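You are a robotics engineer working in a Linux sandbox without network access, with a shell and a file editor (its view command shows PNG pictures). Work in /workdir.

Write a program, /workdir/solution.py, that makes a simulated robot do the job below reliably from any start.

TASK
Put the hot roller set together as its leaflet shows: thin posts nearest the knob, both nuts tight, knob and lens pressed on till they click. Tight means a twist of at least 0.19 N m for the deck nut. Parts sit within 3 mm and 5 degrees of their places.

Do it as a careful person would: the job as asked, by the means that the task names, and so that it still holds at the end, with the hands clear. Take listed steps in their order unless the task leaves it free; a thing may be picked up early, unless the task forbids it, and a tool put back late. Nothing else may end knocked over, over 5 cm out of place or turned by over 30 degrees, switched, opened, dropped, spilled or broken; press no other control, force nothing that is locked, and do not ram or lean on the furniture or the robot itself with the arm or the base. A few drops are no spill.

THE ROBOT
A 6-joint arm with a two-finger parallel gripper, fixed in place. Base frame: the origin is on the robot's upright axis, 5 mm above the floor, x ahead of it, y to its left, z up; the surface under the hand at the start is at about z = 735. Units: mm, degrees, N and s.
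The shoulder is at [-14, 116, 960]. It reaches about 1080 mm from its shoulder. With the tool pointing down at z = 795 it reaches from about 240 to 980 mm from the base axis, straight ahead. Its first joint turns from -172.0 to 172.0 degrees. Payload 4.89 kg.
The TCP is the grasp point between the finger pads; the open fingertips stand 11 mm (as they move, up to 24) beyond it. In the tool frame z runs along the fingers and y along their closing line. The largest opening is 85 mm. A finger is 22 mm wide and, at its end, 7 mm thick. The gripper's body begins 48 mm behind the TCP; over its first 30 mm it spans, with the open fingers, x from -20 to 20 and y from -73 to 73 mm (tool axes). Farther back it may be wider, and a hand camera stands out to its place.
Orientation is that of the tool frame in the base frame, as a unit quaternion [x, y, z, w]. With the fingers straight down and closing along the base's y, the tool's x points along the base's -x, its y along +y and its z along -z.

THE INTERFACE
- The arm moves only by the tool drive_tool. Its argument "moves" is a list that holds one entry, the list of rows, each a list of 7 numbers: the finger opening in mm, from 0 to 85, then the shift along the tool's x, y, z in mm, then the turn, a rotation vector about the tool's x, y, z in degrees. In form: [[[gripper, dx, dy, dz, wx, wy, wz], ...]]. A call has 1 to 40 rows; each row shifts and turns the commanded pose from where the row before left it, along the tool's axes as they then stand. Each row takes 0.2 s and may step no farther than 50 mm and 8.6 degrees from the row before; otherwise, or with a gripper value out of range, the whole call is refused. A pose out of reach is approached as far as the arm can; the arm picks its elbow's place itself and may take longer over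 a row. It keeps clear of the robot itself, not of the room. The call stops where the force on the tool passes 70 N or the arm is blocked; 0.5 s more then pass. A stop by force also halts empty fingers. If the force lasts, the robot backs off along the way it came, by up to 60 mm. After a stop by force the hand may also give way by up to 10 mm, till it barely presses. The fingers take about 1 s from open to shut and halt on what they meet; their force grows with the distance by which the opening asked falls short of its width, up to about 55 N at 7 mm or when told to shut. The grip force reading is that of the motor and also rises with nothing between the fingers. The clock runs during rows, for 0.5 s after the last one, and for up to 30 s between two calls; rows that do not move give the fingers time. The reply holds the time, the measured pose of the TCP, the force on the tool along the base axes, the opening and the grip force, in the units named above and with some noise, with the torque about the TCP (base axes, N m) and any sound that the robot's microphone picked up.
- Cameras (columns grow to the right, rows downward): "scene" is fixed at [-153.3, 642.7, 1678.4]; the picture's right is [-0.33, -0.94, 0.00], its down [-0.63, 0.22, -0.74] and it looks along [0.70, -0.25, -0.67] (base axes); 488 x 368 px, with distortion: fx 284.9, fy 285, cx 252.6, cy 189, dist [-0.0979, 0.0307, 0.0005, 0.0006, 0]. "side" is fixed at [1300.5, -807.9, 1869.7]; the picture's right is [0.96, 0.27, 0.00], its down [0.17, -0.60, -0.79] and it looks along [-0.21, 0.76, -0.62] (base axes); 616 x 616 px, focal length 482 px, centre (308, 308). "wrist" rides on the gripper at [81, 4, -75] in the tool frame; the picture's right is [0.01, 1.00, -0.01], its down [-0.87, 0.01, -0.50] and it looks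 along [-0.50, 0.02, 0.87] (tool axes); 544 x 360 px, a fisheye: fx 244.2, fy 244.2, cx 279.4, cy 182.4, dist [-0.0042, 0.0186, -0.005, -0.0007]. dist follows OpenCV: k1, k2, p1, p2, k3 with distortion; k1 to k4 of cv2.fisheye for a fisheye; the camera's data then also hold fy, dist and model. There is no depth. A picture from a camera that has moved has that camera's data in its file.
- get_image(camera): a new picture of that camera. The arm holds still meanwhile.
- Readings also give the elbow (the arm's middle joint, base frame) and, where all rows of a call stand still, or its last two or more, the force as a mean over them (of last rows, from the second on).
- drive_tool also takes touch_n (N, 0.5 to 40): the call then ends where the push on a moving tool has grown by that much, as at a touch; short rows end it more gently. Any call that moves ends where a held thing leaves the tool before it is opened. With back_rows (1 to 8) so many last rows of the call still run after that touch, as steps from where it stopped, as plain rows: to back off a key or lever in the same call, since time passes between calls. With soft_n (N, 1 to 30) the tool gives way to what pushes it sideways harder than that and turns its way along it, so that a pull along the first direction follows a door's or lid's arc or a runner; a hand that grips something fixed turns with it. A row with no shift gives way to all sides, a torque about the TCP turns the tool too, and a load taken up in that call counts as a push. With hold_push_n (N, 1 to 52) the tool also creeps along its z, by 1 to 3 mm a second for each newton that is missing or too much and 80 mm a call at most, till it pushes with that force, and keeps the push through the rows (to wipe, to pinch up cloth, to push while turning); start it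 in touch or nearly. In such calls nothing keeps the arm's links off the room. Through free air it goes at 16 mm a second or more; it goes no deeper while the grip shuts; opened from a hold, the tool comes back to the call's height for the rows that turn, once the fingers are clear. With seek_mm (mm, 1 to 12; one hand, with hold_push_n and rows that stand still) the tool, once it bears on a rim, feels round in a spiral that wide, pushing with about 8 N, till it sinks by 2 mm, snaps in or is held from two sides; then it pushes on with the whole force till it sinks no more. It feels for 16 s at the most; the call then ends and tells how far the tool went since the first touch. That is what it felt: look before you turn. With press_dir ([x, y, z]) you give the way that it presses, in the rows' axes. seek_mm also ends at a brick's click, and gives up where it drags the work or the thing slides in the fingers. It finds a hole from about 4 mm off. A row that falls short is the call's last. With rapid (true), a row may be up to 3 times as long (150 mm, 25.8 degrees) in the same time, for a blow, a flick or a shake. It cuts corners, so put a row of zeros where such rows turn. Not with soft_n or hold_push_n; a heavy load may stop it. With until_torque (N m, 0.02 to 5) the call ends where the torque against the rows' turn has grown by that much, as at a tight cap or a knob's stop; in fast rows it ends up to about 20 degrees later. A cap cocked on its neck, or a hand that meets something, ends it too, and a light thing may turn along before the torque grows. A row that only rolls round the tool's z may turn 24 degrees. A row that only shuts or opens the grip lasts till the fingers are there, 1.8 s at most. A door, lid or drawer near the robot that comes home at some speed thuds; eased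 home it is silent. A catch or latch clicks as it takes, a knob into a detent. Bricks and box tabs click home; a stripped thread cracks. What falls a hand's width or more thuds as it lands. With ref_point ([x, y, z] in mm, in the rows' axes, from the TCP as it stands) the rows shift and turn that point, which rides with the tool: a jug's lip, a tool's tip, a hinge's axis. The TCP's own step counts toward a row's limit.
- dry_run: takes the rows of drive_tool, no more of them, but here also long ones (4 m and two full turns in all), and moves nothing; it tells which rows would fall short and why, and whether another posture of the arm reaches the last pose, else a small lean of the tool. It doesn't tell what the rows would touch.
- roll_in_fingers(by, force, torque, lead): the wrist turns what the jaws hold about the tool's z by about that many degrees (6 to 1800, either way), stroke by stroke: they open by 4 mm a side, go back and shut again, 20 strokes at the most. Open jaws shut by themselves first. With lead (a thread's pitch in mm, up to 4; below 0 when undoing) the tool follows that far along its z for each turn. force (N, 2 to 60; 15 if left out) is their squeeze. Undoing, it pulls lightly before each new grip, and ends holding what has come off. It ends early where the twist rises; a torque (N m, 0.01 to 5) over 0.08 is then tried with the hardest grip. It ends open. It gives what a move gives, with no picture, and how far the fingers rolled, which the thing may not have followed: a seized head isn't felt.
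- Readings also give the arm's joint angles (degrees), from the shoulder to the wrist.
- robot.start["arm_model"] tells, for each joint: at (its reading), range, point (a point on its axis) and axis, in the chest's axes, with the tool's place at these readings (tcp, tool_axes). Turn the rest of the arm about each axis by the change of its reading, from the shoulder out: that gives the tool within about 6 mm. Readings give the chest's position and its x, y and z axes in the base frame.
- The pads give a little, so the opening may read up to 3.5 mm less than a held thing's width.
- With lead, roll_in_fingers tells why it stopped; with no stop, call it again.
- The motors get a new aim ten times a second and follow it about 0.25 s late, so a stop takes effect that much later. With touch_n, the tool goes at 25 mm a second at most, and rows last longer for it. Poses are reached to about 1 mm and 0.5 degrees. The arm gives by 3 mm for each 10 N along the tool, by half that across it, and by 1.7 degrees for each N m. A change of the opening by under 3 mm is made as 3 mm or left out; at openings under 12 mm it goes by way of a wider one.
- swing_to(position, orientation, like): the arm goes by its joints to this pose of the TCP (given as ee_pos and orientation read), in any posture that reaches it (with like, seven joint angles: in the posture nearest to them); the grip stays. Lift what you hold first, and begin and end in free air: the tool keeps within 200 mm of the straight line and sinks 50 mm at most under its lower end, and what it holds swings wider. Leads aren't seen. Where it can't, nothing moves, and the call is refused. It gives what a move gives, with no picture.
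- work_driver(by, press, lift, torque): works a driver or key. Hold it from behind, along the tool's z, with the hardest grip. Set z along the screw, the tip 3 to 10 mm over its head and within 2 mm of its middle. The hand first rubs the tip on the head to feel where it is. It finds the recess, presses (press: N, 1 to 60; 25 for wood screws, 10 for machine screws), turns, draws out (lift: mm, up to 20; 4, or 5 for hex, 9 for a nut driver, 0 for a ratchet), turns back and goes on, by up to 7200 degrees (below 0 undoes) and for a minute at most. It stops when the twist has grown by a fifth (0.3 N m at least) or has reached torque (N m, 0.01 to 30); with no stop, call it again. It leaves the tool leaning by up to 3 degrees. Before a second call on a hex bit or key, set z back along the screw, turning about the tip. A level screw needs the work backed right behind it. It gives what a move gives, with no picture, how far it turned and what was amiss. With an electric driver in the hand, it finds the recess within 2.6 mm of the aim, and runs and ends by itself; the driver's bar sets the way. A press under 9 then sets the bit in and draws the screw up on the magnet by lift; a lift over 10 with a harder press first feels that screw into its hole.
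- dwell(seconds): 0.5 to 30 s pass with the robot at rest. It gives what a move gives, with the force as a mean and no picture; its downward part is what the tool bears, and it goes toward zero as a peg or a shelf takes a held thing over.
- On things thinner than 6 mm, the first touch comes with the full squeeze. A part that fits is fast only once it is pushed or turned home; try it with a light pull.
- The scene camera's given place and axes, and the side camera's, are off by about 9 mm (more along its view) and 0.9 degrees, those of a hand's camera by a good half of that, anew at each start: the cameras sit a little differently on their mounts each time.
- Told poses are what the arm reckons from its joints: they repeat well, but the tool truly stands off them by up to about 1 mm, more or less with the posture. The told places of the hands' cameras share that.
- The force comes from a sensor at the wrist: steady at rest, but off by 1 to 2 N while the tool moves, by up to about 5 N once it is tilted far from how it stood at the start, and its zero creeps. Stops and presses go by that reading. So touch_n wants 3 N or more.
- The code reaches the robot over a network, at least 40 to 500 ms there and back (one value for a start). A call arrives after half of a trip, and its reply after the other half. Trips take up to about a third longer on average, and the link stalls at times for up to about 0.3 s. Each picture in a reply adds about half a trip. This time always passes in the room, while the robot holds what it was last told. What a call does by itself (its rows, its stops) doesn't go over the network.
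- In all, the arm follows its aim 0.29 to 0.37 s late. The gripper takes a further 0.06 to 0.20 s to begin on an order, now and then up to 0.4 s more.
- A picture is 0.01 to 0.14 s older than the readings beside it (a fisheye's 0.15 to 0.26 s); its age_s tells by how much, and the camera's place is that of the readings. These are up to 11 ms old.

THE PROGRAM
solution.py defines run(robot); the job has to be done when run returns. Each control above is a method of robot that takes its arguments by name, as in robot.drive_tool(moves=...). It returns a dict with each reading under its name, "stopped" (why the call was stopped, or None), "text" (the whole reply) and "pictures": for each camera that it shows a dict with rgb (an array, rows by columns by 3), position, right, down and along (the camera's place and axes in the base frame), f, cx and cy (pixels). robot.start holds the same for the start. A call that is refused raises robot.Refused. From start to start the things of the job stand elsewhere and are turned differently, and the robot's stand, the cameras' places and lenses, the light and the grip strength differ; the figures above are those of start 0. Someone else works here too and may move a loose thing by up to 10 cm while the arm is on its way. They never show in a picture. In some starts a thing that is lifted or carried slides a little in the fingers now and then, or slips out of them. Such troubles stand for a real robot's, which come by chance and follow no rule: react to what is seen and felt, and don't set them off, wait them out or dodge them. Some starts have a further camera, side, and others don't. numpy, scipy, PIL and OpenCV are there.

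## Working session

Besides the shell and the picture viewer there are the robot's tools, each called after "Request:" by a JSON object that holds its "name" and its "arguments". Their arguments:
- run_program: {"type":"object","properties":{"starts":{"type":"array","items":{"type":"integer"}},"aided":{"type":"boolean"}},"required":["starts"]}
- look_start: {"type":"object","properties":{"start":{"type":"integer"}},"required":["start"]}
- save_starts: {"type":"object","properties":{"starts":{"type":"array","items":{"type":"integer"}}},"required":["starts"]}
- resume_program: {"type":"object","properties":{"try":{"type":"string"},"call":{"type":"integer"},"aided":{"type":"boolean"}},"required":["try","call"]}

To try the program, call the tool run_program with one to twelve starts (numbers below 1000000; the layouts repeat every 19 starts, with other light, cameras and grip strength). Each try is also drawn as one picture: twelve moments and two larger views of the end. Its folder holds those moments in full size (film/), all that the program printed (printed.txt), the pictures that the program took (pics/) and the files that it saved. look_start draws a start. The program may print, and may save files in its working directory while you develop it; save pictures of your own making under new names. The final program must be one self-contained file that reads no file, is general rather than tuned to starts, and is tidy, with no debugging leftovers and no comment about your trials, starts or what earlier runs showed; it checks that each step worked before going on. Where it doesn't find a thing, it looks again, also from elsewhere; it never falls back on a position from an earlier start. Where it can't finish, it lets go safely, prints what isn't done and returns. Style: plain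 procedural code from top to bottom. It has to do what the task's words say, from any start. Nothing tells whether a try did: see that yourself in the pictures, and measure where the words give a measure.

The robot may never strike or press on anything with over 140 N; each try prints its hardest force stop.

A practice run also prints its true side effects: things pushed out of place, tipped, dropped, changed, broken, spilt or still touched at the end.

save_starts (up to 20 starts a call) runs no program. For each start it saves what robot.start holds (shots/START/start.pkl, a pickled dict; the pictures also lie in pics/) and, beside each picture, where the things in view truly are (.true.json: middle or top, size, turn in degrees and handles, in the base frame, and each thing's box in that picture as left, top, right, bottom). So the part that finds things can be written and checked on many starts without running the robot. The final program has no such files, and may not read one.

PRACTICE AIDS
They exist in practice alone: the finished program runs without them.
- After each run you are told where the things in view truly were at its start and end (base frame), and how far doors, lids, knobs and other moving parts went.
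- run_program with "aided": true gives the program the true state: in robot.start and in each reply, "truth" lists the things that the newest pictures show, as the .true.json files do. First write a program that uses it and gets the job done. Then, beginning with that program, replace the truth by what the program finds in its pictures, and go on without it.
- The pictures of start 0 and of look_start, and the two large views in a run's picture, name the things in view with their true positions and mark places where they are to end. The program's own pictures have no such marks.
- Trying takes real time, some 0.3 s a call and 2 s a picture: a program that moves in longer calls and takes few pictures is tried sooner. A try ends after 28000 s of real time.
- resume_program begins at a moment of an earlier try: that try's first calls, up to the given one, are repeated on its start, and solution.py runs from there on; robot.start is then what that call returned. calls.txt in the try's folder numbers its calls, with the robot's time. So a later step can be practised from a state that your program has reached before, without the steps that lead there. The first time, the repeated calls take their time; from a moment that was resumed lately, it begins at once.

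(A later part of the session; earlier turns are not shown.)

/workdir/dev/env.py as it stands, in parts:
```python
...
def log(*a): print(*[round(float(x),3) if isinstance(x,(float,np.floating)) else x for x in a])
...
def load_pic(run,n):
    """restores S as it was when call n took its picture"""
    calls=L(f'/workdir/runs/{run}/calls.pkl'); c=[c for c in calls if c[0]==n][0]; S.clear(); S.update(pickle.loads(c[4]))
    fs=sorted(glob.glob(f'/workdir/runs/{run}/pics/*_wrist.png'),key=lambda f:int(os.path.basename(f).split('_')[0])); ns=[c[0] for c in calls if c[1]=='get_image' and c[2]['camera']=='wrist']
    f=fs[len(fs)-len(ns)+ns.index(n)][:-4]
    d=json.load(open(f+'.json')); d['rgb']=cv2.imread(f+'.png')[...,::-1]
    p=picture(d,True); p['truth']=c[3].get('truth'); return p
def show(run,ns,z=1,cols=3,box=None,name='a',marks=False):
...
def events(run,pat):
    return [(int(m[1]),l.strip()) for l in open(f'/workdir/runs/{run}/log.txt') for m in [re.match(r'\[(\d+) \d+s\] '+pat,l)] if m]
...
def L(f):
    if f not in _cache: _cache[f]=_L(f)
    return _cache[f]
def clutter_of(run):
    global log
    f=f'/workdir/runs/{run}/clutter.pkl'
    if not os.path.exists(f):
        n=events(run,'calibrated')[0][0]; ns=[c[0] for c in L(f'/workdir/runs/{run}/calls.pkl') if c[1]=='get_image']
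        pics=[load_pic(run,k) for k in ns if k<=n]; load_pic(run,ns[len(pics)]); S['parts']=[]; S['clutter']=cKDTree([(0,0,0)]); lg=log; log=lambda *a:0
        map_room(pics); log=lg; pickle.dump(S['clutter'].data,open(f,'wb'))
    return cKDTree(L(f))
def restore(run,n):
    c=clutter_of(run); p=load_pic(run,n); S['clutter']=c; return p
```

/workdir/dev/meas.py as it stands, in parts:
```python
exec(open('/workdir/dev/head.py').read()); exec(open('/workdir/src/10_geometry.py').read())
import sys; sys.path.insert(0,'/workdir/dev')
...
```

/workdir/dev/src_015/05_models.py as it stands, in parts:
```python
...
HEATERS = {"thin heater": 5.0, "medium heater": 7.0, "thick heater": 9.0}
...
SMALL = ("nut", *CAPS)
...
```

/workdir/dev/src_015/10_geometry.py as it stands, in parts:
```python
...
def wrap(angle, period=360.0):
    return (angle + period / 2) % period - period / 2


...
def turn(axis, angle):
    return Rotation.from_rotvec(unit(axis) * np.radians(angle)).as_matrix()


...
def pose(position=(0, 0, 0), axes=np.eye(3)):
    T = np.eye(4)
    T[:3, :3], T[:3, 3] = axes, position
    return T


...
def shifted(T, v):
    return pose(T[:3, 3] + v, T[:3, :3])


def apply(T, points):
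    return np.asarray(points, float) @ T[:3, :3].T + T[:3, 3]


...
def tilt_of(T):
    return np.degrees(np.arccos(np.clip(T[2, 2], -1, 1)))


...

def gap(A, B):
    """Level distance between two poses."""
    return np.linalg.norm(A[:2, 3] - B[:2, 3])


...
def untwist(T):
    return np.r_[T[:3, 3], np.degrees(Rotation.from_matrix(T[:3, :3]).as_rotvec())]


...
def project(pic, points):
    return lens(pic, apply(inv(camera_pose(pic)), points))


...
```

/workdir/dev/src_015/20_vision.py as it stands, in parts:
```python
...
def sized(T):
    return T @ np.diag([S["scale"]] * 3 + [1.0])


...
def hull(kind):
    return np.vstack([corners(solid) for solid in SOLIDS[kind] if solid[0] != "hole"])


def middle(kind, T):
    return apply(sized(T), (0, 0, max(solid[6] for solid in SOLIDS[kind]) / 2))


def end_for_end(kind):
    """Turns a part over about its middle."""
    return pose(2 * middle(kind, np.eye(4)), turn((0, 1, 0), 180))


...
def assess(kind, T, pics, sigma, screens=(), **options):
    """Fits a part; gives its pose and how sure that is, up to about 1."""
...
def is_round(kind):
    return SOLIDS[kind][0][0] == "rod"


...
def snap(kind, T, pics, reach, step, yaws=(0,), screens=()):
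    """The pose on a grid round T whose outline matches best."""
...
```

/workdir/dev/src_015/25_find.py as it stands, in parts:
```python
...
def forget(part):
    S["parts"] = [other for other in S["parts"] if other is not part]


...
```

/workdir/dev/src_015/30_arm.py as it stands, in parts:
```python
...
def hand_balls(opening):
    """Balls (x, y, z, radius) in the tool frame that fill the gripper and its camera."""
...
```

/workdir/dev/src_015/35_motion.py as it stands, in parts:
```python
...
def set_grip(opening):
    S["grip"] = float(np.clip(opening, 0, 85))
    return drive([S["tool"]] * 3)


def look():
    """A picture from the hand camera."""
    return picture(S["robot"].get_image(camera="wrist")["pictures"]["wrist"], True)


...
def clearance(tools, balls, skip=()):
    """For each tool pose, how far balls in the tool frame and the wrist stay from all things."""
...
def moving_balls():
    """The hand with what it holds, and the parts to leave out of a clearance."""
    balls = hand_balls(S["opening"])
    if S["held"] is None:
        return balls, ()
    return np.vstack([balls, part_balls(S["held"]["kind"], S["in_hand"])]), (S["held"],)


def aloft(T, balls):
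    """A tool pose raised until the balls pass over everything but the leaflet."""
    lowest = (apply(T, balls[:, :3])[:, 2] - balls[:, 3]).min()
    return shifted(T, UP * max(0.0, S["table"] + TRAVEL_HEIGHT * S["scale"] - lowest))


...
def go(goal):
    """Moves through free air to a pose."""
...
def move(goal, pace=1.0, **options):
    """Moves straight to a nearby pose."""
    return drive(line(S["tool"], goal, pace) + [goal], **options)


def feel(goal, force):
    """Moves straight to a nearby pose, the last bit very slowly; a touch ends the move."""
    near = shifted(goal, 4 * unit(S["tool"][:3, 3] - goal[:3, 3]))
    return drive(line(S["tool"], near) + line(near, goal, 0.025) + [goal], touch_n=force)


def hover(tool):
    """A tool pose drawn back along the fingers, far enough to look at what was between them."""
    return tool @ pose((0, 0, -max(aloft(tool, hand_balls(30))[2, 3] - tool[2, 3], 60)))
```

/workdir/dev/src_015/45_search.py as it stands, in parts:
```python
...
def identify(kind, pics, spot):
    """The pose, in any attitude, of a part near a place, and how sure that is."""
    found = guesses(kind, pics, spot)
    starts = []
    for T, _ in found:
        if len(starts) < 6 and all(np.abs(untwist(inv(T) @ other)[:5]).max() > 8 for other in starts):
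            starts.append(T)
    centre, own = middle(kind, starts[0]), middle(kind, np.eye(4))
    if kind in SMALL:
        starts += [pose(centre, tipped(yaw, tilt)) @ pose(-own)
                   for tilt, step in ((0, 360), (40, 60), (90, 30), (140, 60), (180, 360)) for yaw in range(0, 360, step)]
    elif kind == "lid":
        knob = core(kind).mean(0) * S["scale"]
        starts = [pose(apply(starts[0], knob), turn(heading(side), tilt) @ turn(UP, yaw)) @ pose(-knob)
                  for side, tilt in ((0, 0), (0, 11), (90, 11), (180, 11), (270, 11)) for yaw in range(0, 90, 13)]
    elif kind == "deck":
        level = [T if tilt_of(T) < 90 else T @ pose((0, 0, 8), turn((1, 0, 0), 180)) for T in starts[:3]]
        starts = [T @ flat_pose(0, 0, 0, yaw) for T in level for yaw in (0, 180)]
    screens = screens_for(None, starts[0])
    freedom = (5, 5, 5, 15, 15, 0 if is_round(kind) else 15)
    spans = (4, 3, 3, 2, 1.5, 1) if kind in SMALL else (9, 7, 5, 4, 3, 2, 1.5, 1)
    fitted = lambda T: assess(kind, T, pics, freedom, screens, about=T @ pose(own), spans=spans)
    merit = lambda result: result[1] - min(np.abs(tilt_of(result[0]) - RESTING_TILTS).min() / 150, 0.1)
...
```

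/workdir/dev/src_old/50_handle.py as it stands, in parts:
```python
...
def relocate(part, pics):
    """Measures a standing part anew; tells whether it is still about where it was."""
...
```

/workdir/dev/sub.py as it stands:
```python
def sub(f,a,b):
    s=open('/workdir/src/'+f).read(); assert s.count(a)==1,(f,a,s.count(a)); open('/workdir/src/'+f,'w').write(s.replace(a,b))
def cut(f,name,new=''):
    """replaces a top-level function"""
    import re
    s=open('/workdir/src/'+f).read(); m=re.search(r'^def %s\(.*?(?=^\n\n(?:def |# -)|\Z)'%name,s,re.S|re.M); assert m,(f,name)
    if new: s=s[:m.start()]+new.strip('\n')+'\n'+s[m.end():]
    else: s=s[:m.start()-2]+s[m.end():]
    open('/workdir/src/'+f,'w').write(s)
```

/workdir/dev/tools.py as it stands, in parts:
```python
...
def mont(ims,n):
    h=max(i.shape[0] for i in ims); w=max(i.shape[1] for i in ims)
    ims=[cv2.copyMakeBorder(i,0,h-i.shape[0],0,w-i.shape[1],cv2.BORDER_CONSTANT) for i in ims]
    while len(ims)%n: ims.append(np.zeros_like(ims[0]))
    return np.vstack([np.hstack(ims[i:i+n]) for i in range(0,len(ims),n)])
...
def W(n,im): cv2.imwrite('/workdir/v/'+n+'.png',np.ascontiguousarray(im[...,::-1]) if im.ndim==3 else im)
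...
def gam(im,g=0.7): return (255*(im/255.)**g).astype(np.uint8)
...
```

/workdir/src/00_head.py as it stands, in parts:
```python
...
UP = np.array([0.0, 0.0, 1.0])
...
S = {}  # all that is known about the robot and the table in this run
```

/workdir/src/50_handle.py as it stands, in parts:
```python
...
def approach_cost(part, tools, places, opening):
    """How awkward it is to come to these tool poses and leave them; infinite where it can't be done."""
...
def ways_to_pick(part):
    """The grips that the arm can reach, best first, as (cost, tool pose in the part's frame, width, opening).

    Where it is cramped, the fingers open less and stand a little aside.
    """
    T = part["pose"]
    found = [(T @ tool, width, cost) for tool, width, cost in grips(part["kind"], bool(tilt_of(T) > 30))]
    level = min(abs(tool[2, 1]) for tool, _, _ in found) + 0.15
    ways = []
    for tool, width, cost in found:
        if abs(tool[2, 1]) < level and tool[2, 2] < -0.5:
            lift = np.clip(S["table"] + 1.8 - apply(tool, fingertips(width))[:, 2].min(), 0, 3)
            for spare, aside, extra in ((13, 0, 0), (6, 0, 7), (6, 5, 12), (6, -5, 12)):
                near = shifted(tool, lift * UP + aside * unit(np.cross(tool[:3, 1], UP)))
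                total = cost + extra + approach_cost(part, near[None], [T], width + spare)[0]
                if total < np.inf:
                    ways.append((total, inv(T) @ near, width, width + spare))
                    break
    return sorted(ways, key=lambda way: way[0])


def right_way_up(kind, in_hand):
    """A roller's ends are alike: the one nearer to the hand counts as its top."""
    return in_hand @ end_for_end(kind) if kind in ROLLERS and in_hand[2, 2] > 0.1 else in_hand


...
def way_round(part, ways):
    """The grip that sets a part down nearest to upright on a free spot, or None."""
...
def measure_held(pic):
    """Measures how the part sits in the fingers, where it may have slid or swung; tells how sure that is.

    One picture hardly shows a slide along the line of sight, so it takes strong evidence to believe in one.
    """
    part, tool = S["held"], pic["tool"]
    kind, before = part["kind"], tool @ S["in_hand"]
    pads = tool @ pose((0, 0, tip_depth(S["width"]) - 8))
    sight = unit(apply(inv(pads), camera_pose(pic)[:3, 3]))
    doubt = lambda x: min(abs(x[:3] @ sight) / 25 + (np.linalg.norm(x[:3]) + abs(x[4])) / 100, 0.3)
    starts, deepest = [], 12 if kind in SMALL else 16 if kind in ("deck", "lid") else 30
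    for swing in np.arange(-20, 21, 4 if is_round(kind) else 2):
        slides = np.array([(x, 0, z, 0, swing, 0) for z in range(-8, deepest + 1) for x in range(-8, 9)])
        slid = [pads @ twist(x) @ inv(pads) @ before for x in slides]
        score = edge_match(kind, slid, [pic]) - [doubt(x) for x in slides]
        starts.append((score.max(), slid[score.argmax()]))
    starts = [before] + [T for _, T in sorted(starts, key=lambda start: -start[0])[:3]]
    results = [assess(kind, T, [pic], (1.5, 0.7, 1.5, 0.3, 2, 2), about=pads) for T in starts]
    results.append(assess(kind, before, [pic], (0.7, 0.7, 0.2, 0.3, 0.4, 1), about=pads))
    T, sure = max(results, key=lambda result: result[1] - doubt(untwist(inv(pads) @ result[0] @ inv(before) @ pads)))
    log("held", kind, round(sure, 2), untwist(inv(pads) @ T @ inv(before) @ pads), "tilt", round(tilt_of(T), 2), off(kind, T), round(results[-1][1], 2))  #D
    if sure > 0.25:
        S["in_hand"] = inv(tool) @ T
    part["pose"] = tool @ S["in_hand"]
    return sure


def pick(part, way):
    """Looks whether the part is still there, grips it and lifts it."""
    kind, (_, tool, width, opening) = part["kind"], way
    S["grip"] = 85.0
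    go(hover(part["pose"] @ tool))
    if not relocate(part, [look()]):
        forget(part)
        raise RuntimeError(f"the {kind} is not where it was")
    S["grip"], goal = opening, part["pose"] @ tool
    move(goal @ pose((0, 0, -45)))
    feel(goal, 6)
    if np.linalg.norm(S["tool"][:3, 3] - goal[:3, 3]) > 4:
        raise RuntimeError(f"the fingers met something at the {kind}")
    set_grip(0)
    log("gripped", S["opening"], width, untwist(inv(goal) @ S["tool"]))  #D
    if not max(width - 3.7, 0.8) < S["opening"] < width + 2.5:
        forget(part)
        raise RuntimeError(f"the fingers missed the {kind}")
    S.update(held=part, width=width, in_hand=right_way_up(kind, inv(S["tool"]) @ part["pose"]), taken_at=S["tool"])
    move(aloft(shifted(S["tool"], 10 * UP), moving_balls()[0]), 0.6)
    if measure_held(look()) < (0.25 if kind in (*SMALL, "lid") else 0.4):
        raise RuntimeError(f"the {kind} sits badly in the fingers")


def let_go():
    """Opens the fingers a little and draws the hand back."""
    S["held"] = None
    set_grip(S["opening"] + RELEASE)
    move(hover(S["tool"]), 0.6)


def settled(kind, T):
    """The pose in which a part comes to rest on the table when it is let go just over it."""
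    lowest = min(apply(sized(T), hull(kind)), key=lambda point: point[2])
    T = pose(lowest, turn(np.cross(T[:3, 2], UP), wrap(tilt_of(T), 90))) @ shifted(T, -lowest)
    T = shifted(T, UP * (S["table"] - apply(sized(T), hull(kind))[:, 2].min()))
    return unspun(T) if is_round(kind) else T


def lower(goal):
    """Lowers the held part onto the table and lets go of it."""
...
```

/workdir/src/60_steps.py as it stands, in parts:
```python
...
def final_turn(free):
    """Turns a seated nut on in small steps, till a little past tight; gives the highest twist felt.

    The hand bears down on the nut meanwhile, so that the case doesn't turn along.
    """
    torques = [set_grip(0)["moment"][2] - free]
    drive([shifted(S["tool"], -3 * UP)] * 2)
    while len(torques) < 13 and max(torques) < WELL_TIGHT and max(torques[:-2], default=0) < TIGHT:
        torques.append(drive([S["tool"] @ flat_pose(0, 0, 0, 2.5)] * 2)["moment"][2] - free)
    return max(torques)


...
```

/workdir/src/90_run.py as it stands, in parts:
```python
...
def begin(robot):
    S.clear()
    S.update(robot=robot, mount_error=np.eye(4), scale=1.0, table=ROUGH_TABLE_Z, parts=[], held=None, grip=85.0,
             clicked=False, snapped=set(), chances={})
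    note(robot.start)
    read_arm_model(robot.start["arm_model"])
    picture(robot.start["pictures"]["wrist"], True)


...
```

View /workdir/v/a.png

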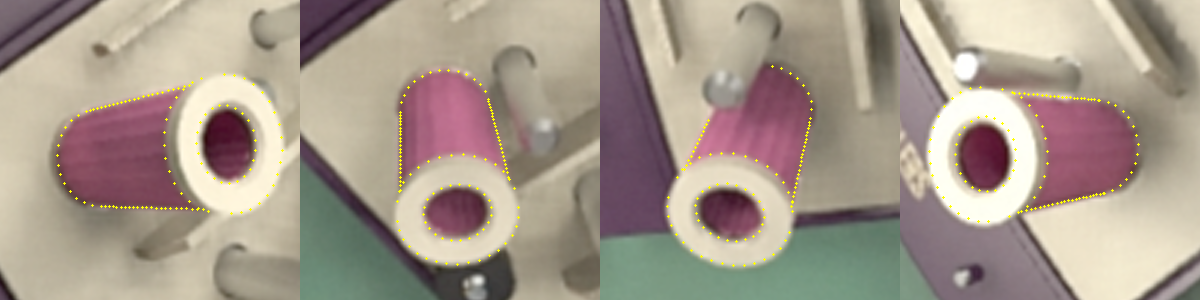

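```bash
cd /workdir && python3 - <<'E'
import sys; sys.path.insert(0,'dev')
from sub import sub,cut
sub('45_search.py','''    if kind in SMALL:
        results += [fitted(T @ end_for_end(kind)) for T, _ in results[:3]]
''','''    if kind in SMALL:
        results += [fitted(T @ end_for_end(kind)) for T, _ in results[:3]]
    else:
        level = straightened(results[0][0], middle(kind, results[0][0]))
        starts = [snap(kind, shifted(level, UP * height), pics, 6, 1, screens=screens) for height in range(-6, 7, 2)]
        results += [assess(kind, T, pics, freedom, screens, about=T @ pose(own)) for T in starts]
''')
sub('10_geometry.py','''def gap(A, B):''','''def straightened(T, pivot):
    """A pose turned about a point till its z is upright or level."""
    return pose(pivot, turn(np.cross(T[:3, 2], UP), wrap(tilt_of(T), 90))) @ shifted(T, -pivot)


def gap(A, B):''')
sub('50_handle.py','''    lowest = min(apply(sized(T), hull(kind)), key=lambda point: point[2])
    T = pose(lowest, turn(np.cross(T[:3, 2], UP), wrap(tilt_of(T), 90))) @ shifted(T, -lowest)
''','''    T = straightened(T, min(apply(sized(T), hull(kind)), key=lambda point: point[2]))
''')
sub('60_steps.py','max(torques[:-2], default=0)','max(torques[:-3], default=0)')
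E
python3 - <<'E'
exec(open('/workdir/dev/env.py').read())
pics=[restore('016_start57',n) for n in (491,493,495,497)]
t=time.time(); T,s=identify('medium roller',pics,np.array([676.,178,785])); print(time.time()-t)
E
for s in 44 45 51 54 56; do echo == $s; grep -v '   >' runs/016_start$s/log.txt | grep -B5 -E 'TROUBLE.*(missed|not where|did not)' | cut -c1-190; done
```

```text
identify medium roller fill 0.385 sure 0.741 tilt 0.09 low 31.4 [677.1  180.71 794.63]  [(np.float64(0.74), 0), (np.float64(0.73), 0), (np.float64(0.6), 0), (np.float64(0.46), 0), (np.float64(0.35), 170)]
2.88208270072937
== 44
[306 689s] find_case 0.895 ERR[0.45 0.69 0.9 ] 0.1 truetilt 0
[306 689s] INSPECT nut 0.7 [ 0.04 -0.1  -0.43] 0.2 ERR[ 108.55 -179.89    0.11] truetilt 0 
[306 689s] plan large roller 236 5.979 (np.float64(8.537736562175269e-07), np.float64(13.0))
[308 696s] relocate large roller 0.74 0.74 [-0.06 -0.4   0.    0.    0.    0.  ] ERR[-0.22  0.01  1.09] truetilt 0
[311 704s] gripped 0.0 34.318 [-0.31 -0.09  0.11 -0.21 -0.14 -0.17]
[311 704s] TROUBLE the fingers missed the large roller
== 45
[110 277s] sought 6.609
[113 280s] held thick heater 0.36 [ 0.21  0.09 -0.36  0.15 -0.61  0.15] tilt 0.46 ERR[-2.49 -0.63  0.94] 3.2 truetilt 1 0.34
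[115 284s] touch 6.776
[117 287s] pushed 6.853
[119 305s] sought 6.976
[120 306s] TROUBLE the thick heater did not go into its place
--
[252 614s] find_case 0.934 ERR[ 0.79 -0.34  0.76] -0.2 truetilt 0
[252 614s] INSPECT nut 0.63 [-0.05  0.02  0.33] 0.2 ERR[386.52 -16.74  34.  ] truetilt 0 
[252 614s] plan nut 234 12.231 (np.float64(0.0), np.float64(13.0))
[254 630s] relocate nut 0.81 0.52 [-1.2   0.62  0.    0.    0.    0.  ] ERR[ 0.37 -0.1   0.77] truetilt 0
[257 638s] gripped 0.0 27.754 [ 0.59 -0.5   0.19 -0.3   0.2  -0.05]
[257 638s] TROUBLE the fingers missed the nut
== 51
[323 856s] touch 0.387
[327 863s] INSPECT large roller 0.72 [-0.55 -0.39 -0.81] 0.5 ERR[0.81 0.01 0.17] truetilt 0 
[327 863s] plan large roller 234 5.757 (np.float64(8.537736562175269e-07), np.float64(13.0))
[329 869s] relocate large roller 0.68 0.68 [0.13 0.4  0.   0.   0.   0.  ] ERR[ 0.43 -0.2   1.12] truetilt 0
[332 878s] gripped 0.0 34.92 [-0.1   0.65  0.13 -0.03 -0.23  0.4 ]
[332 878s] TROUBLE the fingers missed the large roller
== 54
[101 235s] identify deck fill 0.518 sure 0.445 tilt 19.95 low -5.484 [741.56 -52.47 789.93] ERR[-1.44  1.53 -6.07] 0.8 truetilt 22 [(np.float64(0.45), 20), (np.float64(0.37), 20), (np.float6
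[101 235s] clues nut [(array([ 830., -174.,  753.]), 0.61), (array([700., 151., 803.]), 0.4), (array([ 610., -244.,  828.]), 0.38)]
[109 255s] identify nut fill 0.587 sure 0.777 tilt 0.168 low -0.509 [ 829.17 -172.3   749.84] ERR[ 0.17 -0.3  -0.16] truetilt 0 [(np.float64(0.78), 0), (np.float64(0.77), 0), (np.float64(0.4
[109 255s] plan deck 231 15.897 (np.float64(0.0), np.float64(13.0))
[111 265s] relocate deck 0.38 0.38 [-0.16  1.58 -0.15  0.42 -0.07 -1.17] ERR[ 0.03  1.92 -6.07] -0.4 truetilt 22
[111 265s] TROUBLE the deck is not where it was
--
[375 914s] touch -0.151
[379 920s] INSPECT large roller 0.74 [0.11 0.35 0.21] 0.2 ERR[ 0.43 -0.52  0.46] truetilt 0 
[379 920s] plan large roller 234 6.345 (np.float64(0.0), np.float64(13.0))
[381 926s] relocate large roller 0.74 0.74 [0.17 0.21 0.   0.   0.   0.  ] ERR[-0.04 -0.42  0.88] truetilt 0
[384 934s] gripped 0.0 32.272 [ 0.34 -0.17  0.33  0.12 -0.3  -0.23]
[384 934s] TROUBLE the fingers missed the large roller
== 56
[401 932s] held large roller 0.71 [ 0.72  0.02  0.   -0.03  0.01  0.38] tilt 90.15 ERR[ 0.14 -0.83  0.07] truetilt 90 0.71
[404 942s] lowered large roller 0.604 tilt 89.864
[406 946s] plan large roller 30 inf None
[406 946s] way round large roller 11.88 pick lean 35.0 put lean 55.0 (np.float64(31.37207465354182), np.float64(44.372074653541816))
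[408 951s] relocate large roller 0.19 0.19 [ 0.   -4.87  0.58 -0.3   0.    0.  ] ERR[ 4.86 30.32  0.29] truetilt 90
[408 951s] TROUBLE the large roller is not where it was
```

```bash
cd /workdir && grep -v '   >' runs/016_start45/log.txt | grep -B22 -E 'TROUBLE.*(did not)' | cut -c1-170 | head -16;  python3 - <<'E'
exec(open('/workdir/dev/env.py').read())
ns=[n for n,l in events('016_start45','(held|relocate) thick heater')][:4]
show('016_start45',ns,z=2,cols=2,box=(130,130,430,300),marks=True)
E
```

```text
[74 180s] held medium heater 0.77 [-0.31  0.27  0.02  0.02 -0.22  0.04] tilt 0.33 ERR[-0.28  0.55  0.92] -0.2 truetilt 0 0.77
[76 185s] held medium heater 0.74 [ 0.1  -0.02  0.06  0.01  0.19 -0.03] tilt 0.01 ERR[0.5  0.22 0.33] -0.4 truetilt 0 0.74
[78 189s] held medium heater 0.79 [ 0.07 -0.03 -0.18  0.01 -0.06 -0.01] tilt 0.06 ERR[ 0.23 -0.05  0.59] -0.4 truetilt 0 0.77
[80 194s] touch 0.018
[84 200s] INSPECT medium heater 0.72 [ 0.43 -0.23  0.68] 0.1 ERR[ 1.18 -0.12  1.03] -0.3 truetilt 0 
[84 200s] plan thick heater 667 5.405 (np.float64(0.0), np.float64(13.0))
[86 206s] relocate thick heater 0.75 0.75 [ 0.16 -0.15  0.    0.    0.    0.03] ERR[1.02 0.26 0.96] 0.3 truetilt 0
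[89 214s] gripped 18.4 18.503 [-0.05  0.54 -0.15 -0.11  0.2  -0.05]
[91 217s] held thick heater 0.72 [-0.01  0.42  0.02 -0.   -0.07  0.07] tilt 0.08 ERR[0.75 0.04 1.53] 0.2 truetilt 0 0.72
[93 221s] held thick heater 0.37 [ 3.12  0.23  1.32  0.06 -0.73  1.17] tilt 0.64 ERR[-2.39 -1.66  1.12] 3.5 truetilt 0 0.2
[95 224s] held thick heater 0.37 [ 0.08  0.19 -0.05  0.02 -0.52  0.31] tilt 0.85 ERR[-2.67 -1.24  1.03] 3.3 truetilt 0 0.36
[97 229s] touch 6.663
[99 232s] pushed 6.68
[101 250s] sought 6.58
[104 252s] held thick heater 0.39 [ 0.17  0.08 -0.03  0.08 -0.1   0.19] tilt 0.16 ERR[-2.37 -0.61  0.97] 3.3 truetilt 1 0.39
[106 257s] touch 7.007
```

View /workdir/v/a.png

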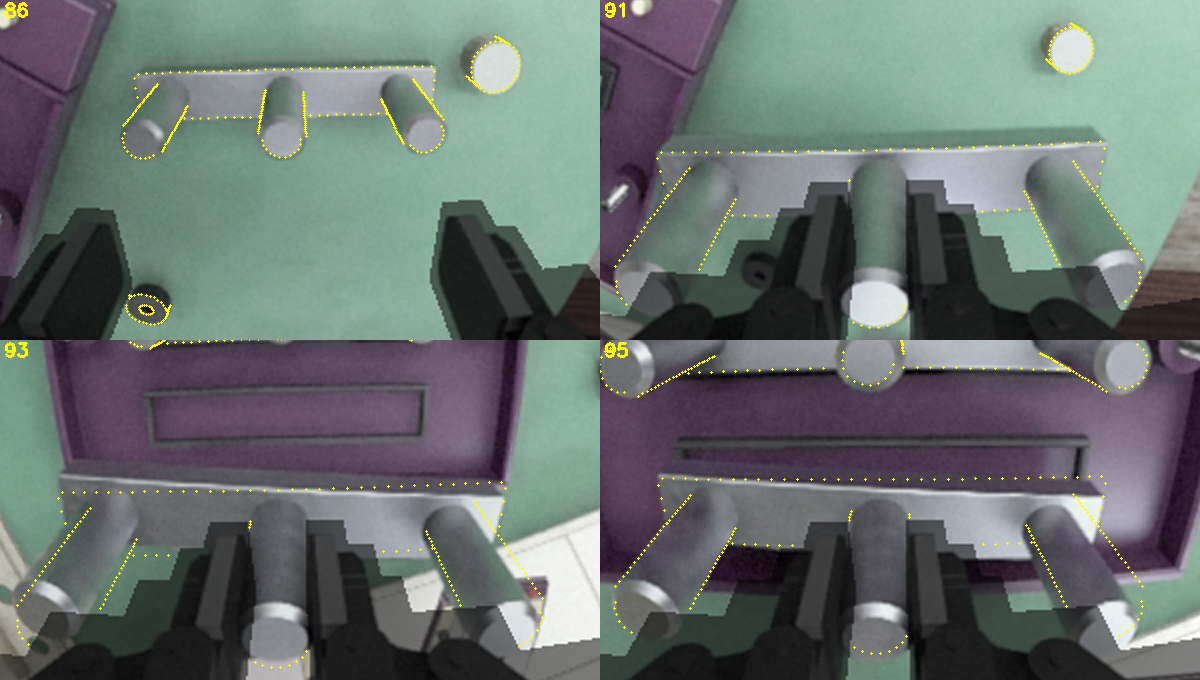

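```bash
cd /workdir && python3 - <<'E'
import sys; sys.path.insert(0,'dev')
from sub import sub,cut
sub('50_handle.py','''    starts, deepest = [], 12 if kind in SMALL else 16 if kind in ("deck", "lid") else 30
    for swing in np.arange(-20, 21, 4 if is_round(kind) else 2):
        slides = np.array([(x, 0, z, 0, swing, 0) for z in range(-8, deepest + 1) for x in range(-8, 9)])
''','''    turns = [(0, swing, 0) for swing in range(-20, 21, 4 if is_round(kind) else 2)]
    turns += [(0, 0, side * roll) for roll in np.arange(2, 15, 1.5) for side in (-1, 1) if kind in (*HEATERS, "lid")]
    starts, deepest = [], 12 if kind in SMALL else 16 if kind in ("deck", "lid") else 30
    for angles in turns:
        slides = np.array([(x, 0, z, *angles) for z in range(-8, deepest + 1) for x in range(-8, 9)])
''')
# grips: nothing else between the shut fingers; failed grips are avoided
sub('50_handle.py','''                total = cost + extra + approach_cost(part, near[None], [T], width + spare)[0]
                if total < np.inf:
                    ways.append((total, inv(T) @ near, width, width + spare))
''','''                total = cost + extra + approach_cost(part, near[None], [T], width + spare)[0]
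                if total < np.inf and clearance(near[None], hand_balls(width), [part])[0] > 0:
                    failures = sum(np.abs(untwist(inv(near) @ other)).max() < 12 for other in S["failed_grips"])
                    ways.append((total + 20 * failures, inv(T) @ near, width, width + spare))
''')
sub('50_handle.py','''    Where it is cramped, the fingers open less and stand a little aside.
''','''    Where it is cramped, the fingers open less and stand a little aside. A grip that has failed ranks lower.
''')
cut('50_handle.py','pick','''
def pick(part, way):
    """Looks whether the part is still there, grips it and lifts it."""
    kind, (_, tool, width, opening) = part["kind"], way
    S["grip"] = 85.0
    go(hover(part["pose"] @ tool))
    if not relocate(part, [look()]):
        forget(part)
        raise RuntimeError(f"the {kind} is not where it was")
    S["grip"], goal = opening, part["pose"] @ tool
    S["failed_grips"].append(goal)
    move(goal @ pose((0, 0, -45)))
    unloaded = S["force"][2]
    feel(goal, 6)
    if np.linalg.norm(S["tool"][:3, 3] - goal[:3, 3]) > 4:
        raise RuntimeError(f"the fingers met something at the {kind}")
    set_grip(0)
    log("gripped", S["opening"], width, untwist(inv(goal) @ S["tool"]))  #D
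    if not max(width - 3.7, 0.8) < S["opening"] < width + 2.5:
        forget(part)
        raise RuntimeError(f"the fingers missed the {kind}")
    S.update(held=part, width=width, in_hand=right_way_up(kind, inv(S["tool"]) @ part["pose"]), taken_at=S["tool"])
    move(shifted(S["tool"], 12 * UP), 0.3)
    log("load", kind, unloaded - S["force"][2])  #D
    if unloaded - S["force"][2] > (4 if is_round(kind) else 8):
        move(S["taken_at"], 0.2)
        let_go()
        raise RuntimeError(f"the {kind} is caught on something")
    S["failed_grips"].pop()
    move(aloft(S["tool"], moving_balls()[0]), 0.6)
    if measure_held(look()) < (0.25 if kind in (*SMALL, "lid") else 0.4):
        raise RuntimeError(f"the {kind} sits badly in the fingers")
''')
sub('90_run.py','clicked=False, snapped=set(), chances={})','clicked=False, snapped=set(), chances={}, failed_grips=[])')
E
python3 - <<'E'
exec(open('/workdir/dev/env.py').read())
for n in (91,93):
    p=load_pic('016_start45',n); t=time.time(); measure_held(p); print(time.time()-t)
for n,l in events('016_start45','held lid'):
    p=load_pic('016_start45',n); t=time.time(); measure_held(p); print(time.time()-t, l[:90])
p=restore('016_start50',369); S['failed_grips']=[]
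q=[q for q in S['parts'] if q['kind']=='nut' and q['seat'] is None][0]
for w in ways_to_pick(q): print(round(w[0],1),untwist(w[1]),w[2:],180-tilt_of(q['pose']@w[1]),clearance((q['pose']@w[1])[None],hand_balls(w[2]),[q]))
print(apply(inv(q['pose']),apply(sized(S['case']),[(104,0,45),(-104,0,45)])))
E
```

```text
held thick heater 0.72 [-0.01  0.42  0.02 -0.   -0.07  0.07] tilt 0.08  0.72
1.7300939559936523
held thick heater 0.75 [-0.03  0.14  1.5   0.02 -0.38  4.77] tilt 0.29  0.2
1.6160485744476318
held lid 0.65 [-0.58  0.06  0.    0.08 -0.17  0.19] tilt 0.05  0.65
0.9459011554718018 [602 1379s] held lid 0.65 [-0.58  0.06  0.    0.08 -0.17  0.19] tilt 0.05 ERR[ 0.43 -0.26 
held lid 0.71 [-0.    0.01  0.    0.06  0.03  0.04] tilt 0.36  0.71
0.9393761157989502 [604 1387s] held lid 0.71 [-0.    0.01  0.    0.06  0.03  0.04] tilt 0.36 ERR[ 0.52 -0.01 
held lid 0.74 [ 0.15  0.14 -0.16 -0.01 -0.09 -0.08] tilt 0.42  0.71
0.9451606273651123 [606 1389s] held lid 0.74 [ 0.15  0.14 -0.16 -0.01 -0.09 -0.08] tilt 0.42 ERR[ 0.29 -0.19 
[[  0.05  14.    -0.57]
 [ -0.29 -45.12 190.12]]
```

```bash
cd /workdir && python3 - <<'E'
import sys; sys.path.insert(0,'dev')
from sub import sub,cut
sub('50_handle.py','((13, 0, 0), (6, 0, 7), (6, 5, 12), (6, -5, 12)):','((13, 0, 0), (6, 0, 7), (6, 5, 12), (6, -5, 12), (6, 8, 30), (6, -8, 30)):')
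E
python3 - <<'E'
exec(open('/workdir/dev/env.py').read())
p=restore('016_start50',369); S['failed_grips']=[]
q=[q for q in S['parts'] if q['kind']=='nut' and q['seat'] is None][0]
t=time.time()
ways=ways_to_pick(q)
for w in ways: print(round(w[0],1),untwist(w[1]),w[2:],180-tilt_of(q['pose']@w[1]),clearance((q['pose']@w[1])[None],hand_balls(w[2]),[q]))
way_round(q,ways); print(time.time()-t)
E
grep -v '   >' runs/016_start53/log.txt | grep -E 'FORCED|identify|lowered|TROUBLE' | cut -c1-170 | head -40
```

```text
0.8548932075500488
[47 114s] FORCED DROP medium heater 6
[50 123s] TROUBLE the medium heater slipped
[67 152s] identify medium heater fill 0.559 sure 0.71 tilt 20.411 low 13.655 [ 722.69 -347.6   792.91] ERR[-0.31  0.4  -0.09] -0.1 truetilt 21 [(np.float64(0.71), 20), (n
[271 630s] FORCED DROP large roller 0
[274 637s] TROUBLE the large roller slipped
[307 699s] FORCED DROP large roller 2
[310 706s] TROUBLE the large roller slipped
[327 734s] identify large roller fill 0.583 sure 0.831 tilt 89.891 low -0.127 [ 539.   -191.2   761.87] ERR[-0.   -0.2  -0.13] truetilt 90 [(np.float64(0.83), 90)]
[337 764s] lowered large roller 0.226 tilt 0.167
[363 818s] FORCED DROP large roller 6
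[366 827s] TROUBLE the large roller slipped
[383 854s] identify large roller fill 0.413 sure 0.598 tilt 178.332 low 30.524 [ 557.31 -425.82  805.28] ERR[-0.69  0.18 -0.72] truetilt 0 [(np.float64(0.6), 180), (np.fl
[495 1078s] FORCED DROP small roller 1
[498 1084s] TROUBLE the small roller slipped
[515 1111s] identify small roller fill 0.605 sure 0.827 tilt 89.919 low -0.004 [ 255.04 -512.05  755.74] ERR[ 0.04  0.95 -0.26] truetilt 90 [(np.float64(0.83), 90), (np.f
[525 1140s] lowered small roller -0.162 tilt 0.54
[551 1205s] FORCED DROP lens 2
[554 1212s] TROUBLE the lens slipped
[595 1279s] identify lens fill 0.636 sure 0.159 tilt 92.372 low 1.042 [ 267.43 -762.12  754.2 ]  [(np.float64(0.23), 80), (np.float64(0.22), 80), (np.float64(0.19), 50), 
[603 1297s] identify lens fill 0.656 sure 0.23 tilt 88.821 low 0.721 [ 185.73 -849.27  753.9 ]  [(np.float64(0.23), 90), (np.float64(0.2), 80), (np.float64(0.19), 90), (n
[611 1317s] identify lens fill 0.72 sure 0.251 tilt 63.366 low 15.674 [ 161.97 -807.25  771.31]  [(np.float64(0.25), 60), (np.float64(0.18), 40), (np.float64(0.18), 30), 
[643 1374s] identify lens fill 0.613 sure 0.267 tilt 81.078 low 2.745 [ 267.54 -760.25  756.9 ]  [(np.float64(0.27), 80), (np.float64(0.26), 80), (np.float64(0.21), 10), 
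[651 1392s] identify lens fill 0.673 sure 0.26 tilt 82.775 low 4.61 [ 189.67 -845.83  758.56]  [(np.float64(0.26), 80), (np.float64(0.25), 80), (np.float64(0.23), 20), (n
[659 1410s] identify lens fill 0.74 sure 0.155 tilt 5.807 low 17.15 [ 165.3  -805.81  771.01]  [(np.float64(0.18), 50), (np.float64(0.17), 40), (np.float64(0.16), 30), (n
[691 1467s] identify lens fill 0.562 sure 0.234 tilt 90.704 low 8.2 [ 266.58 -764.61  761.26]  [(np.float64(0.24), 80), (np.float64(0.23), 90), (np.float64(0.23), 80), (n
[699 1486s] identify lens fill 0.672 sure 0.261 tilt 82.126 low 2.046 [ 189.26 -846.09  756.08]  [(np.float64(0.26), 80), (np.float64(0.25), 80), (np.float64(0.22), 10), 
[707 1504s] identify lens fill 0.737 sure 0.258 tilt 65.363 low 14.082 [ 166.04 -803.93  769.7 ]  [(np.float64(0.26), 70), (np.float64(0.21), 70), (np.float64(0.19), 50),
[739 1560s] identify lens fill 0.626 sure 0.211 tilt 89.48 low 5.925 [ 268.6  -760.62  759.01]  [(np.float64(0.26), 80), (np.float64(0.25), 80), (np.float64(0.21), 90), (
[747 1579s] identify lens fill 0.672 sure 0.255 tilt 81.936 low 4.25 [ 190.22 -845.33  758.31]  [(np.float64(0.26), 80), (np.float64(0.21), 80), (np.float64(0.2), 10), (n
[755 1597s] identify lens fill 0.741 sure 0.178 tilt 5.61 low 16.352 [ 165.12 -806.04  770.15]  [(np.float64(0.21), 40), (np.float64(0.18), 10), (np.float64(0.17), 80), (
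[787 1654s] identify lens fill 0.603 sure 0.231 tilt 90.774 low 4.711 [ 268.18 -762.74  757.77]  [(np.float64(0.27), 80), (np.float64(0.23), 90), (np.float64(0.18), 40), 
[795 1673s] identify lens fill 0.668 sure 0.308 tilt 82.699 low 2.677 [ 192.01 -843.32  756.64]  [(np.float64(0.31), 80), (np.float64(0.29), 80), (np.float64(0.24), 10), 
[803 1691s] identify lens fill 0.739 sure 0.142 tilt 4.086 low 17.46 [ 165.83 -807.6   771.1 ]  [(np.float64(0.19), 40), (np.float64(0.15), 40), (np.float64(0.15), 30), (
[835 1747s] identify lens fill 0.563 sure 0.246 tilt 77.223 low 9.102 [ 267.27 -764.48  763.69]  [(np.float64(0.25), 80), (np.float64(0.24), 80), (np.float64(0.23), 80), 
[843 1766s] identify lens fill 0.674 sure 0.235 tilt 82.564 low 2.522 [ 189.05 -846.28  756.5 ]  [(np.float64(0.24), 80), (np.float64(0.23), 80), (np.float64(0.2), 80), (
[851 1782s] identify lens fill 0.739 sure 0.136 tilt 88.761 low 17.41 [ 167.83 -805.85  770.59]  [(np.float64(0.19), 50), (np.float64(0.18), 80), (np.float64(0.18), 40), 
[883 1839s] identify lens fill 0.608 sure 0.276 tilt 80.636 low 3.294 [ 267.74 -760.48  757.5 ]  [(np.float64(0.28), 80), (np.float64(0.27), 80), (np.float64(0.19), 90), 
[891 1858s] identify lens fill 0.67 sure 0.222 tilt 82.302 low 2.529 [ 188.98 -846.62  756.54]  [(np.float64(0.22), 80), (np.float64(0.22), 10), (np.float64(0.2), 80), (n
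[899 1876s] identify lens fill 0.741 sure 0.131 tilt 0.542 low 18.415 [ 167.75 -806.94  771.6 ]  [(np.float64(0.17), 40), (np.float64(0.16), 80), (np.float64(0.15), 40), 
[931 1932s] identify lens fill 0.612 sure 0.274 tilt 80.516 low 2.33 [ 267.46 -760.46  756.55]  [(np.float64(0.27), 80), (np.float64(0.26), 80), (np.float64(0.2), 10), (n
```

View /workdir/runs/016_start53/film.png

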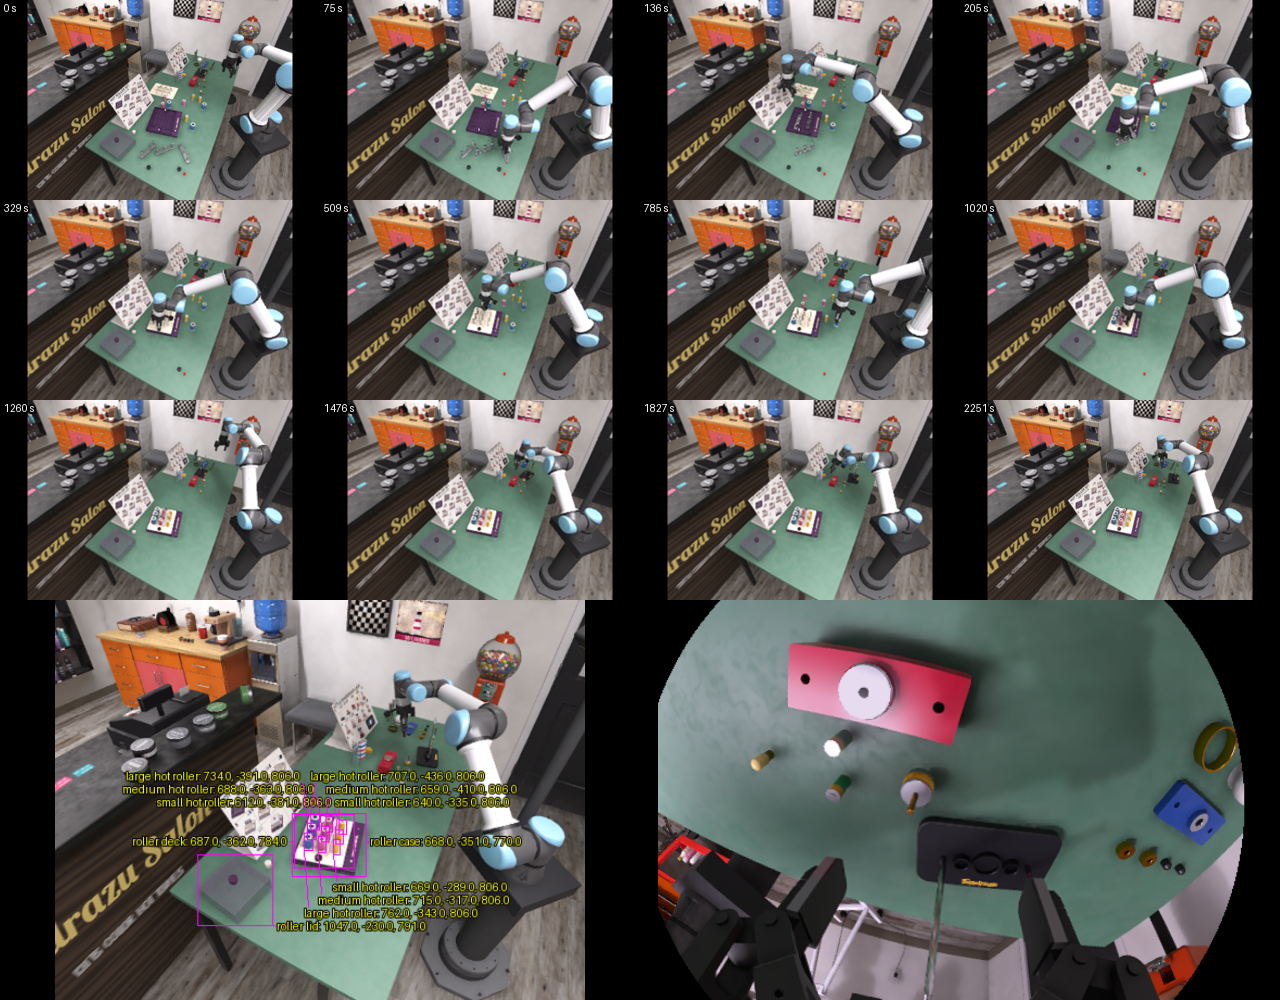

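```bash
cd /workdir && python3 - <<'E'
exec(open('/workdir/dev/env.py').read())
run='016_start53'
ns=[c[0] for c in L(f'runs/{run}/calls.pkl') if c[1]=='get_image']
print(ns[:12],[n for n in ns if 560<n<615])
c=clutter_of(run).data
ims=[]
for n in ns[:6]:
    p=load_pic(run,n); load_pic(run,ns[13]); im=gam(p['rgb']).copy()
    uv=project(p,c[::3]); 
    for u in uv: cv2.circle(im,(int(u[0]),int(u[1])),0,(255,255,0),-1)
    ims.append(im)
print(S['table'],c[:,2].max()-S['table'])
W('a',mont([ims[i] for i in (0,1,2,3,4,5)],3))
E
```

```text
[3, 5, 7, 9, 11, 13, 15, 17, 19, 21, 23, 25] [561, 563, 565, 567, 569, 571, 573, 575, 577, 579, 581, 583, 585, 587, 589, 591, 593, 595, 597, 599, 601, 603, 605, 607, 609, 611, 613]
745.1062472347751 192.0
```

View /workdir/v/a.png

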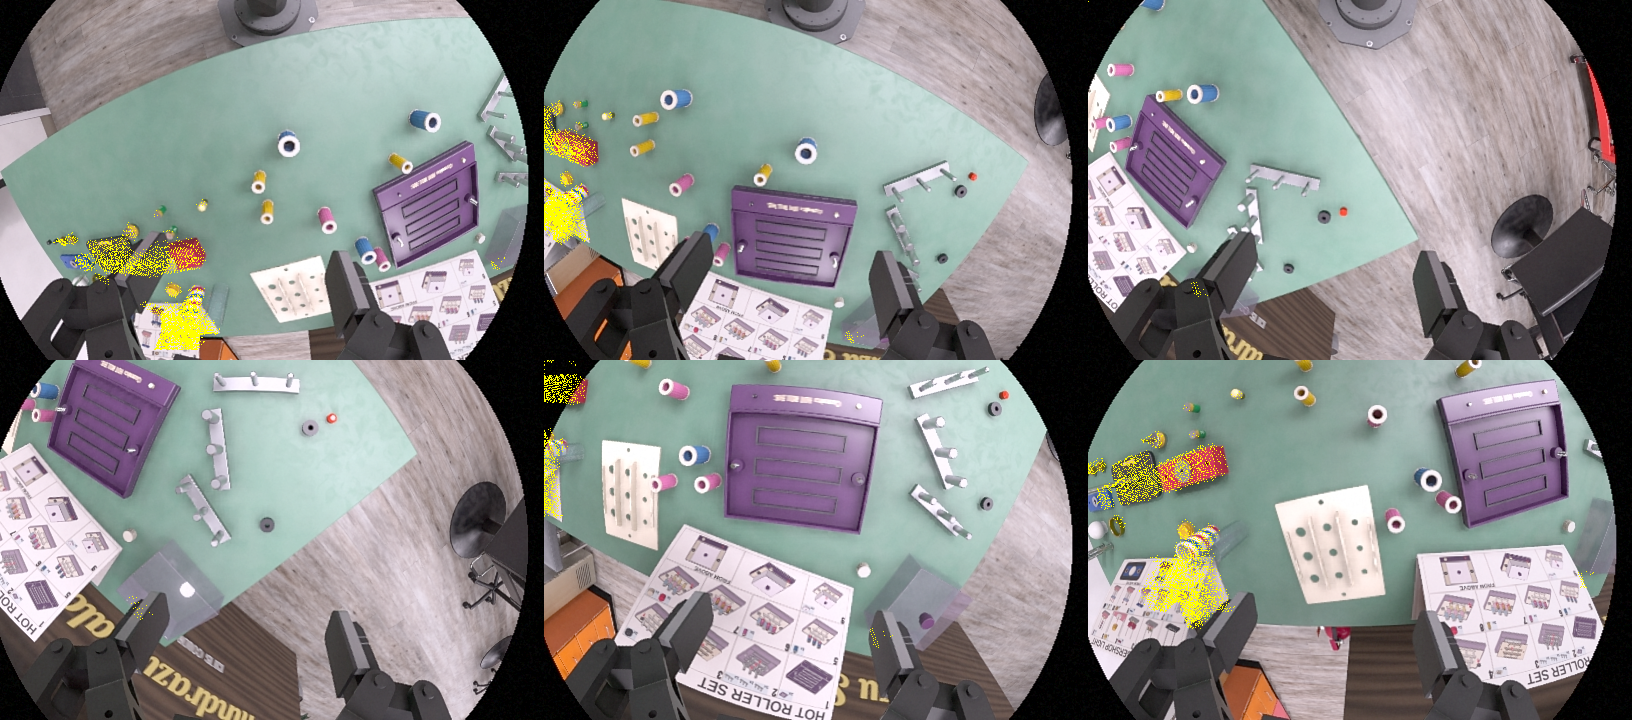

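```bash
cd /workdir && python3 - <<'E'
exec(open('/workdir/dev/env.py').read())
run='016_start53'
ns=[589,593,597,601,605,609]
show(run,ns,z=1,cols=3)
for n in ns:
    p=load_pic(run,n); print(n,p['tool'][:3,3]-UP*S['table'])
E
```

```text
589 [ 233.41 -826.12  124.53]
593 [ 337.48 -668.84   67.26]
597 [ 143.37 -767.11  127.75]
601 [ 195.42 -865.59  127.59]
605 [  89.8  -733.47   65.2 ]
609 [ 187.51 -776.64  124.6 ]
```

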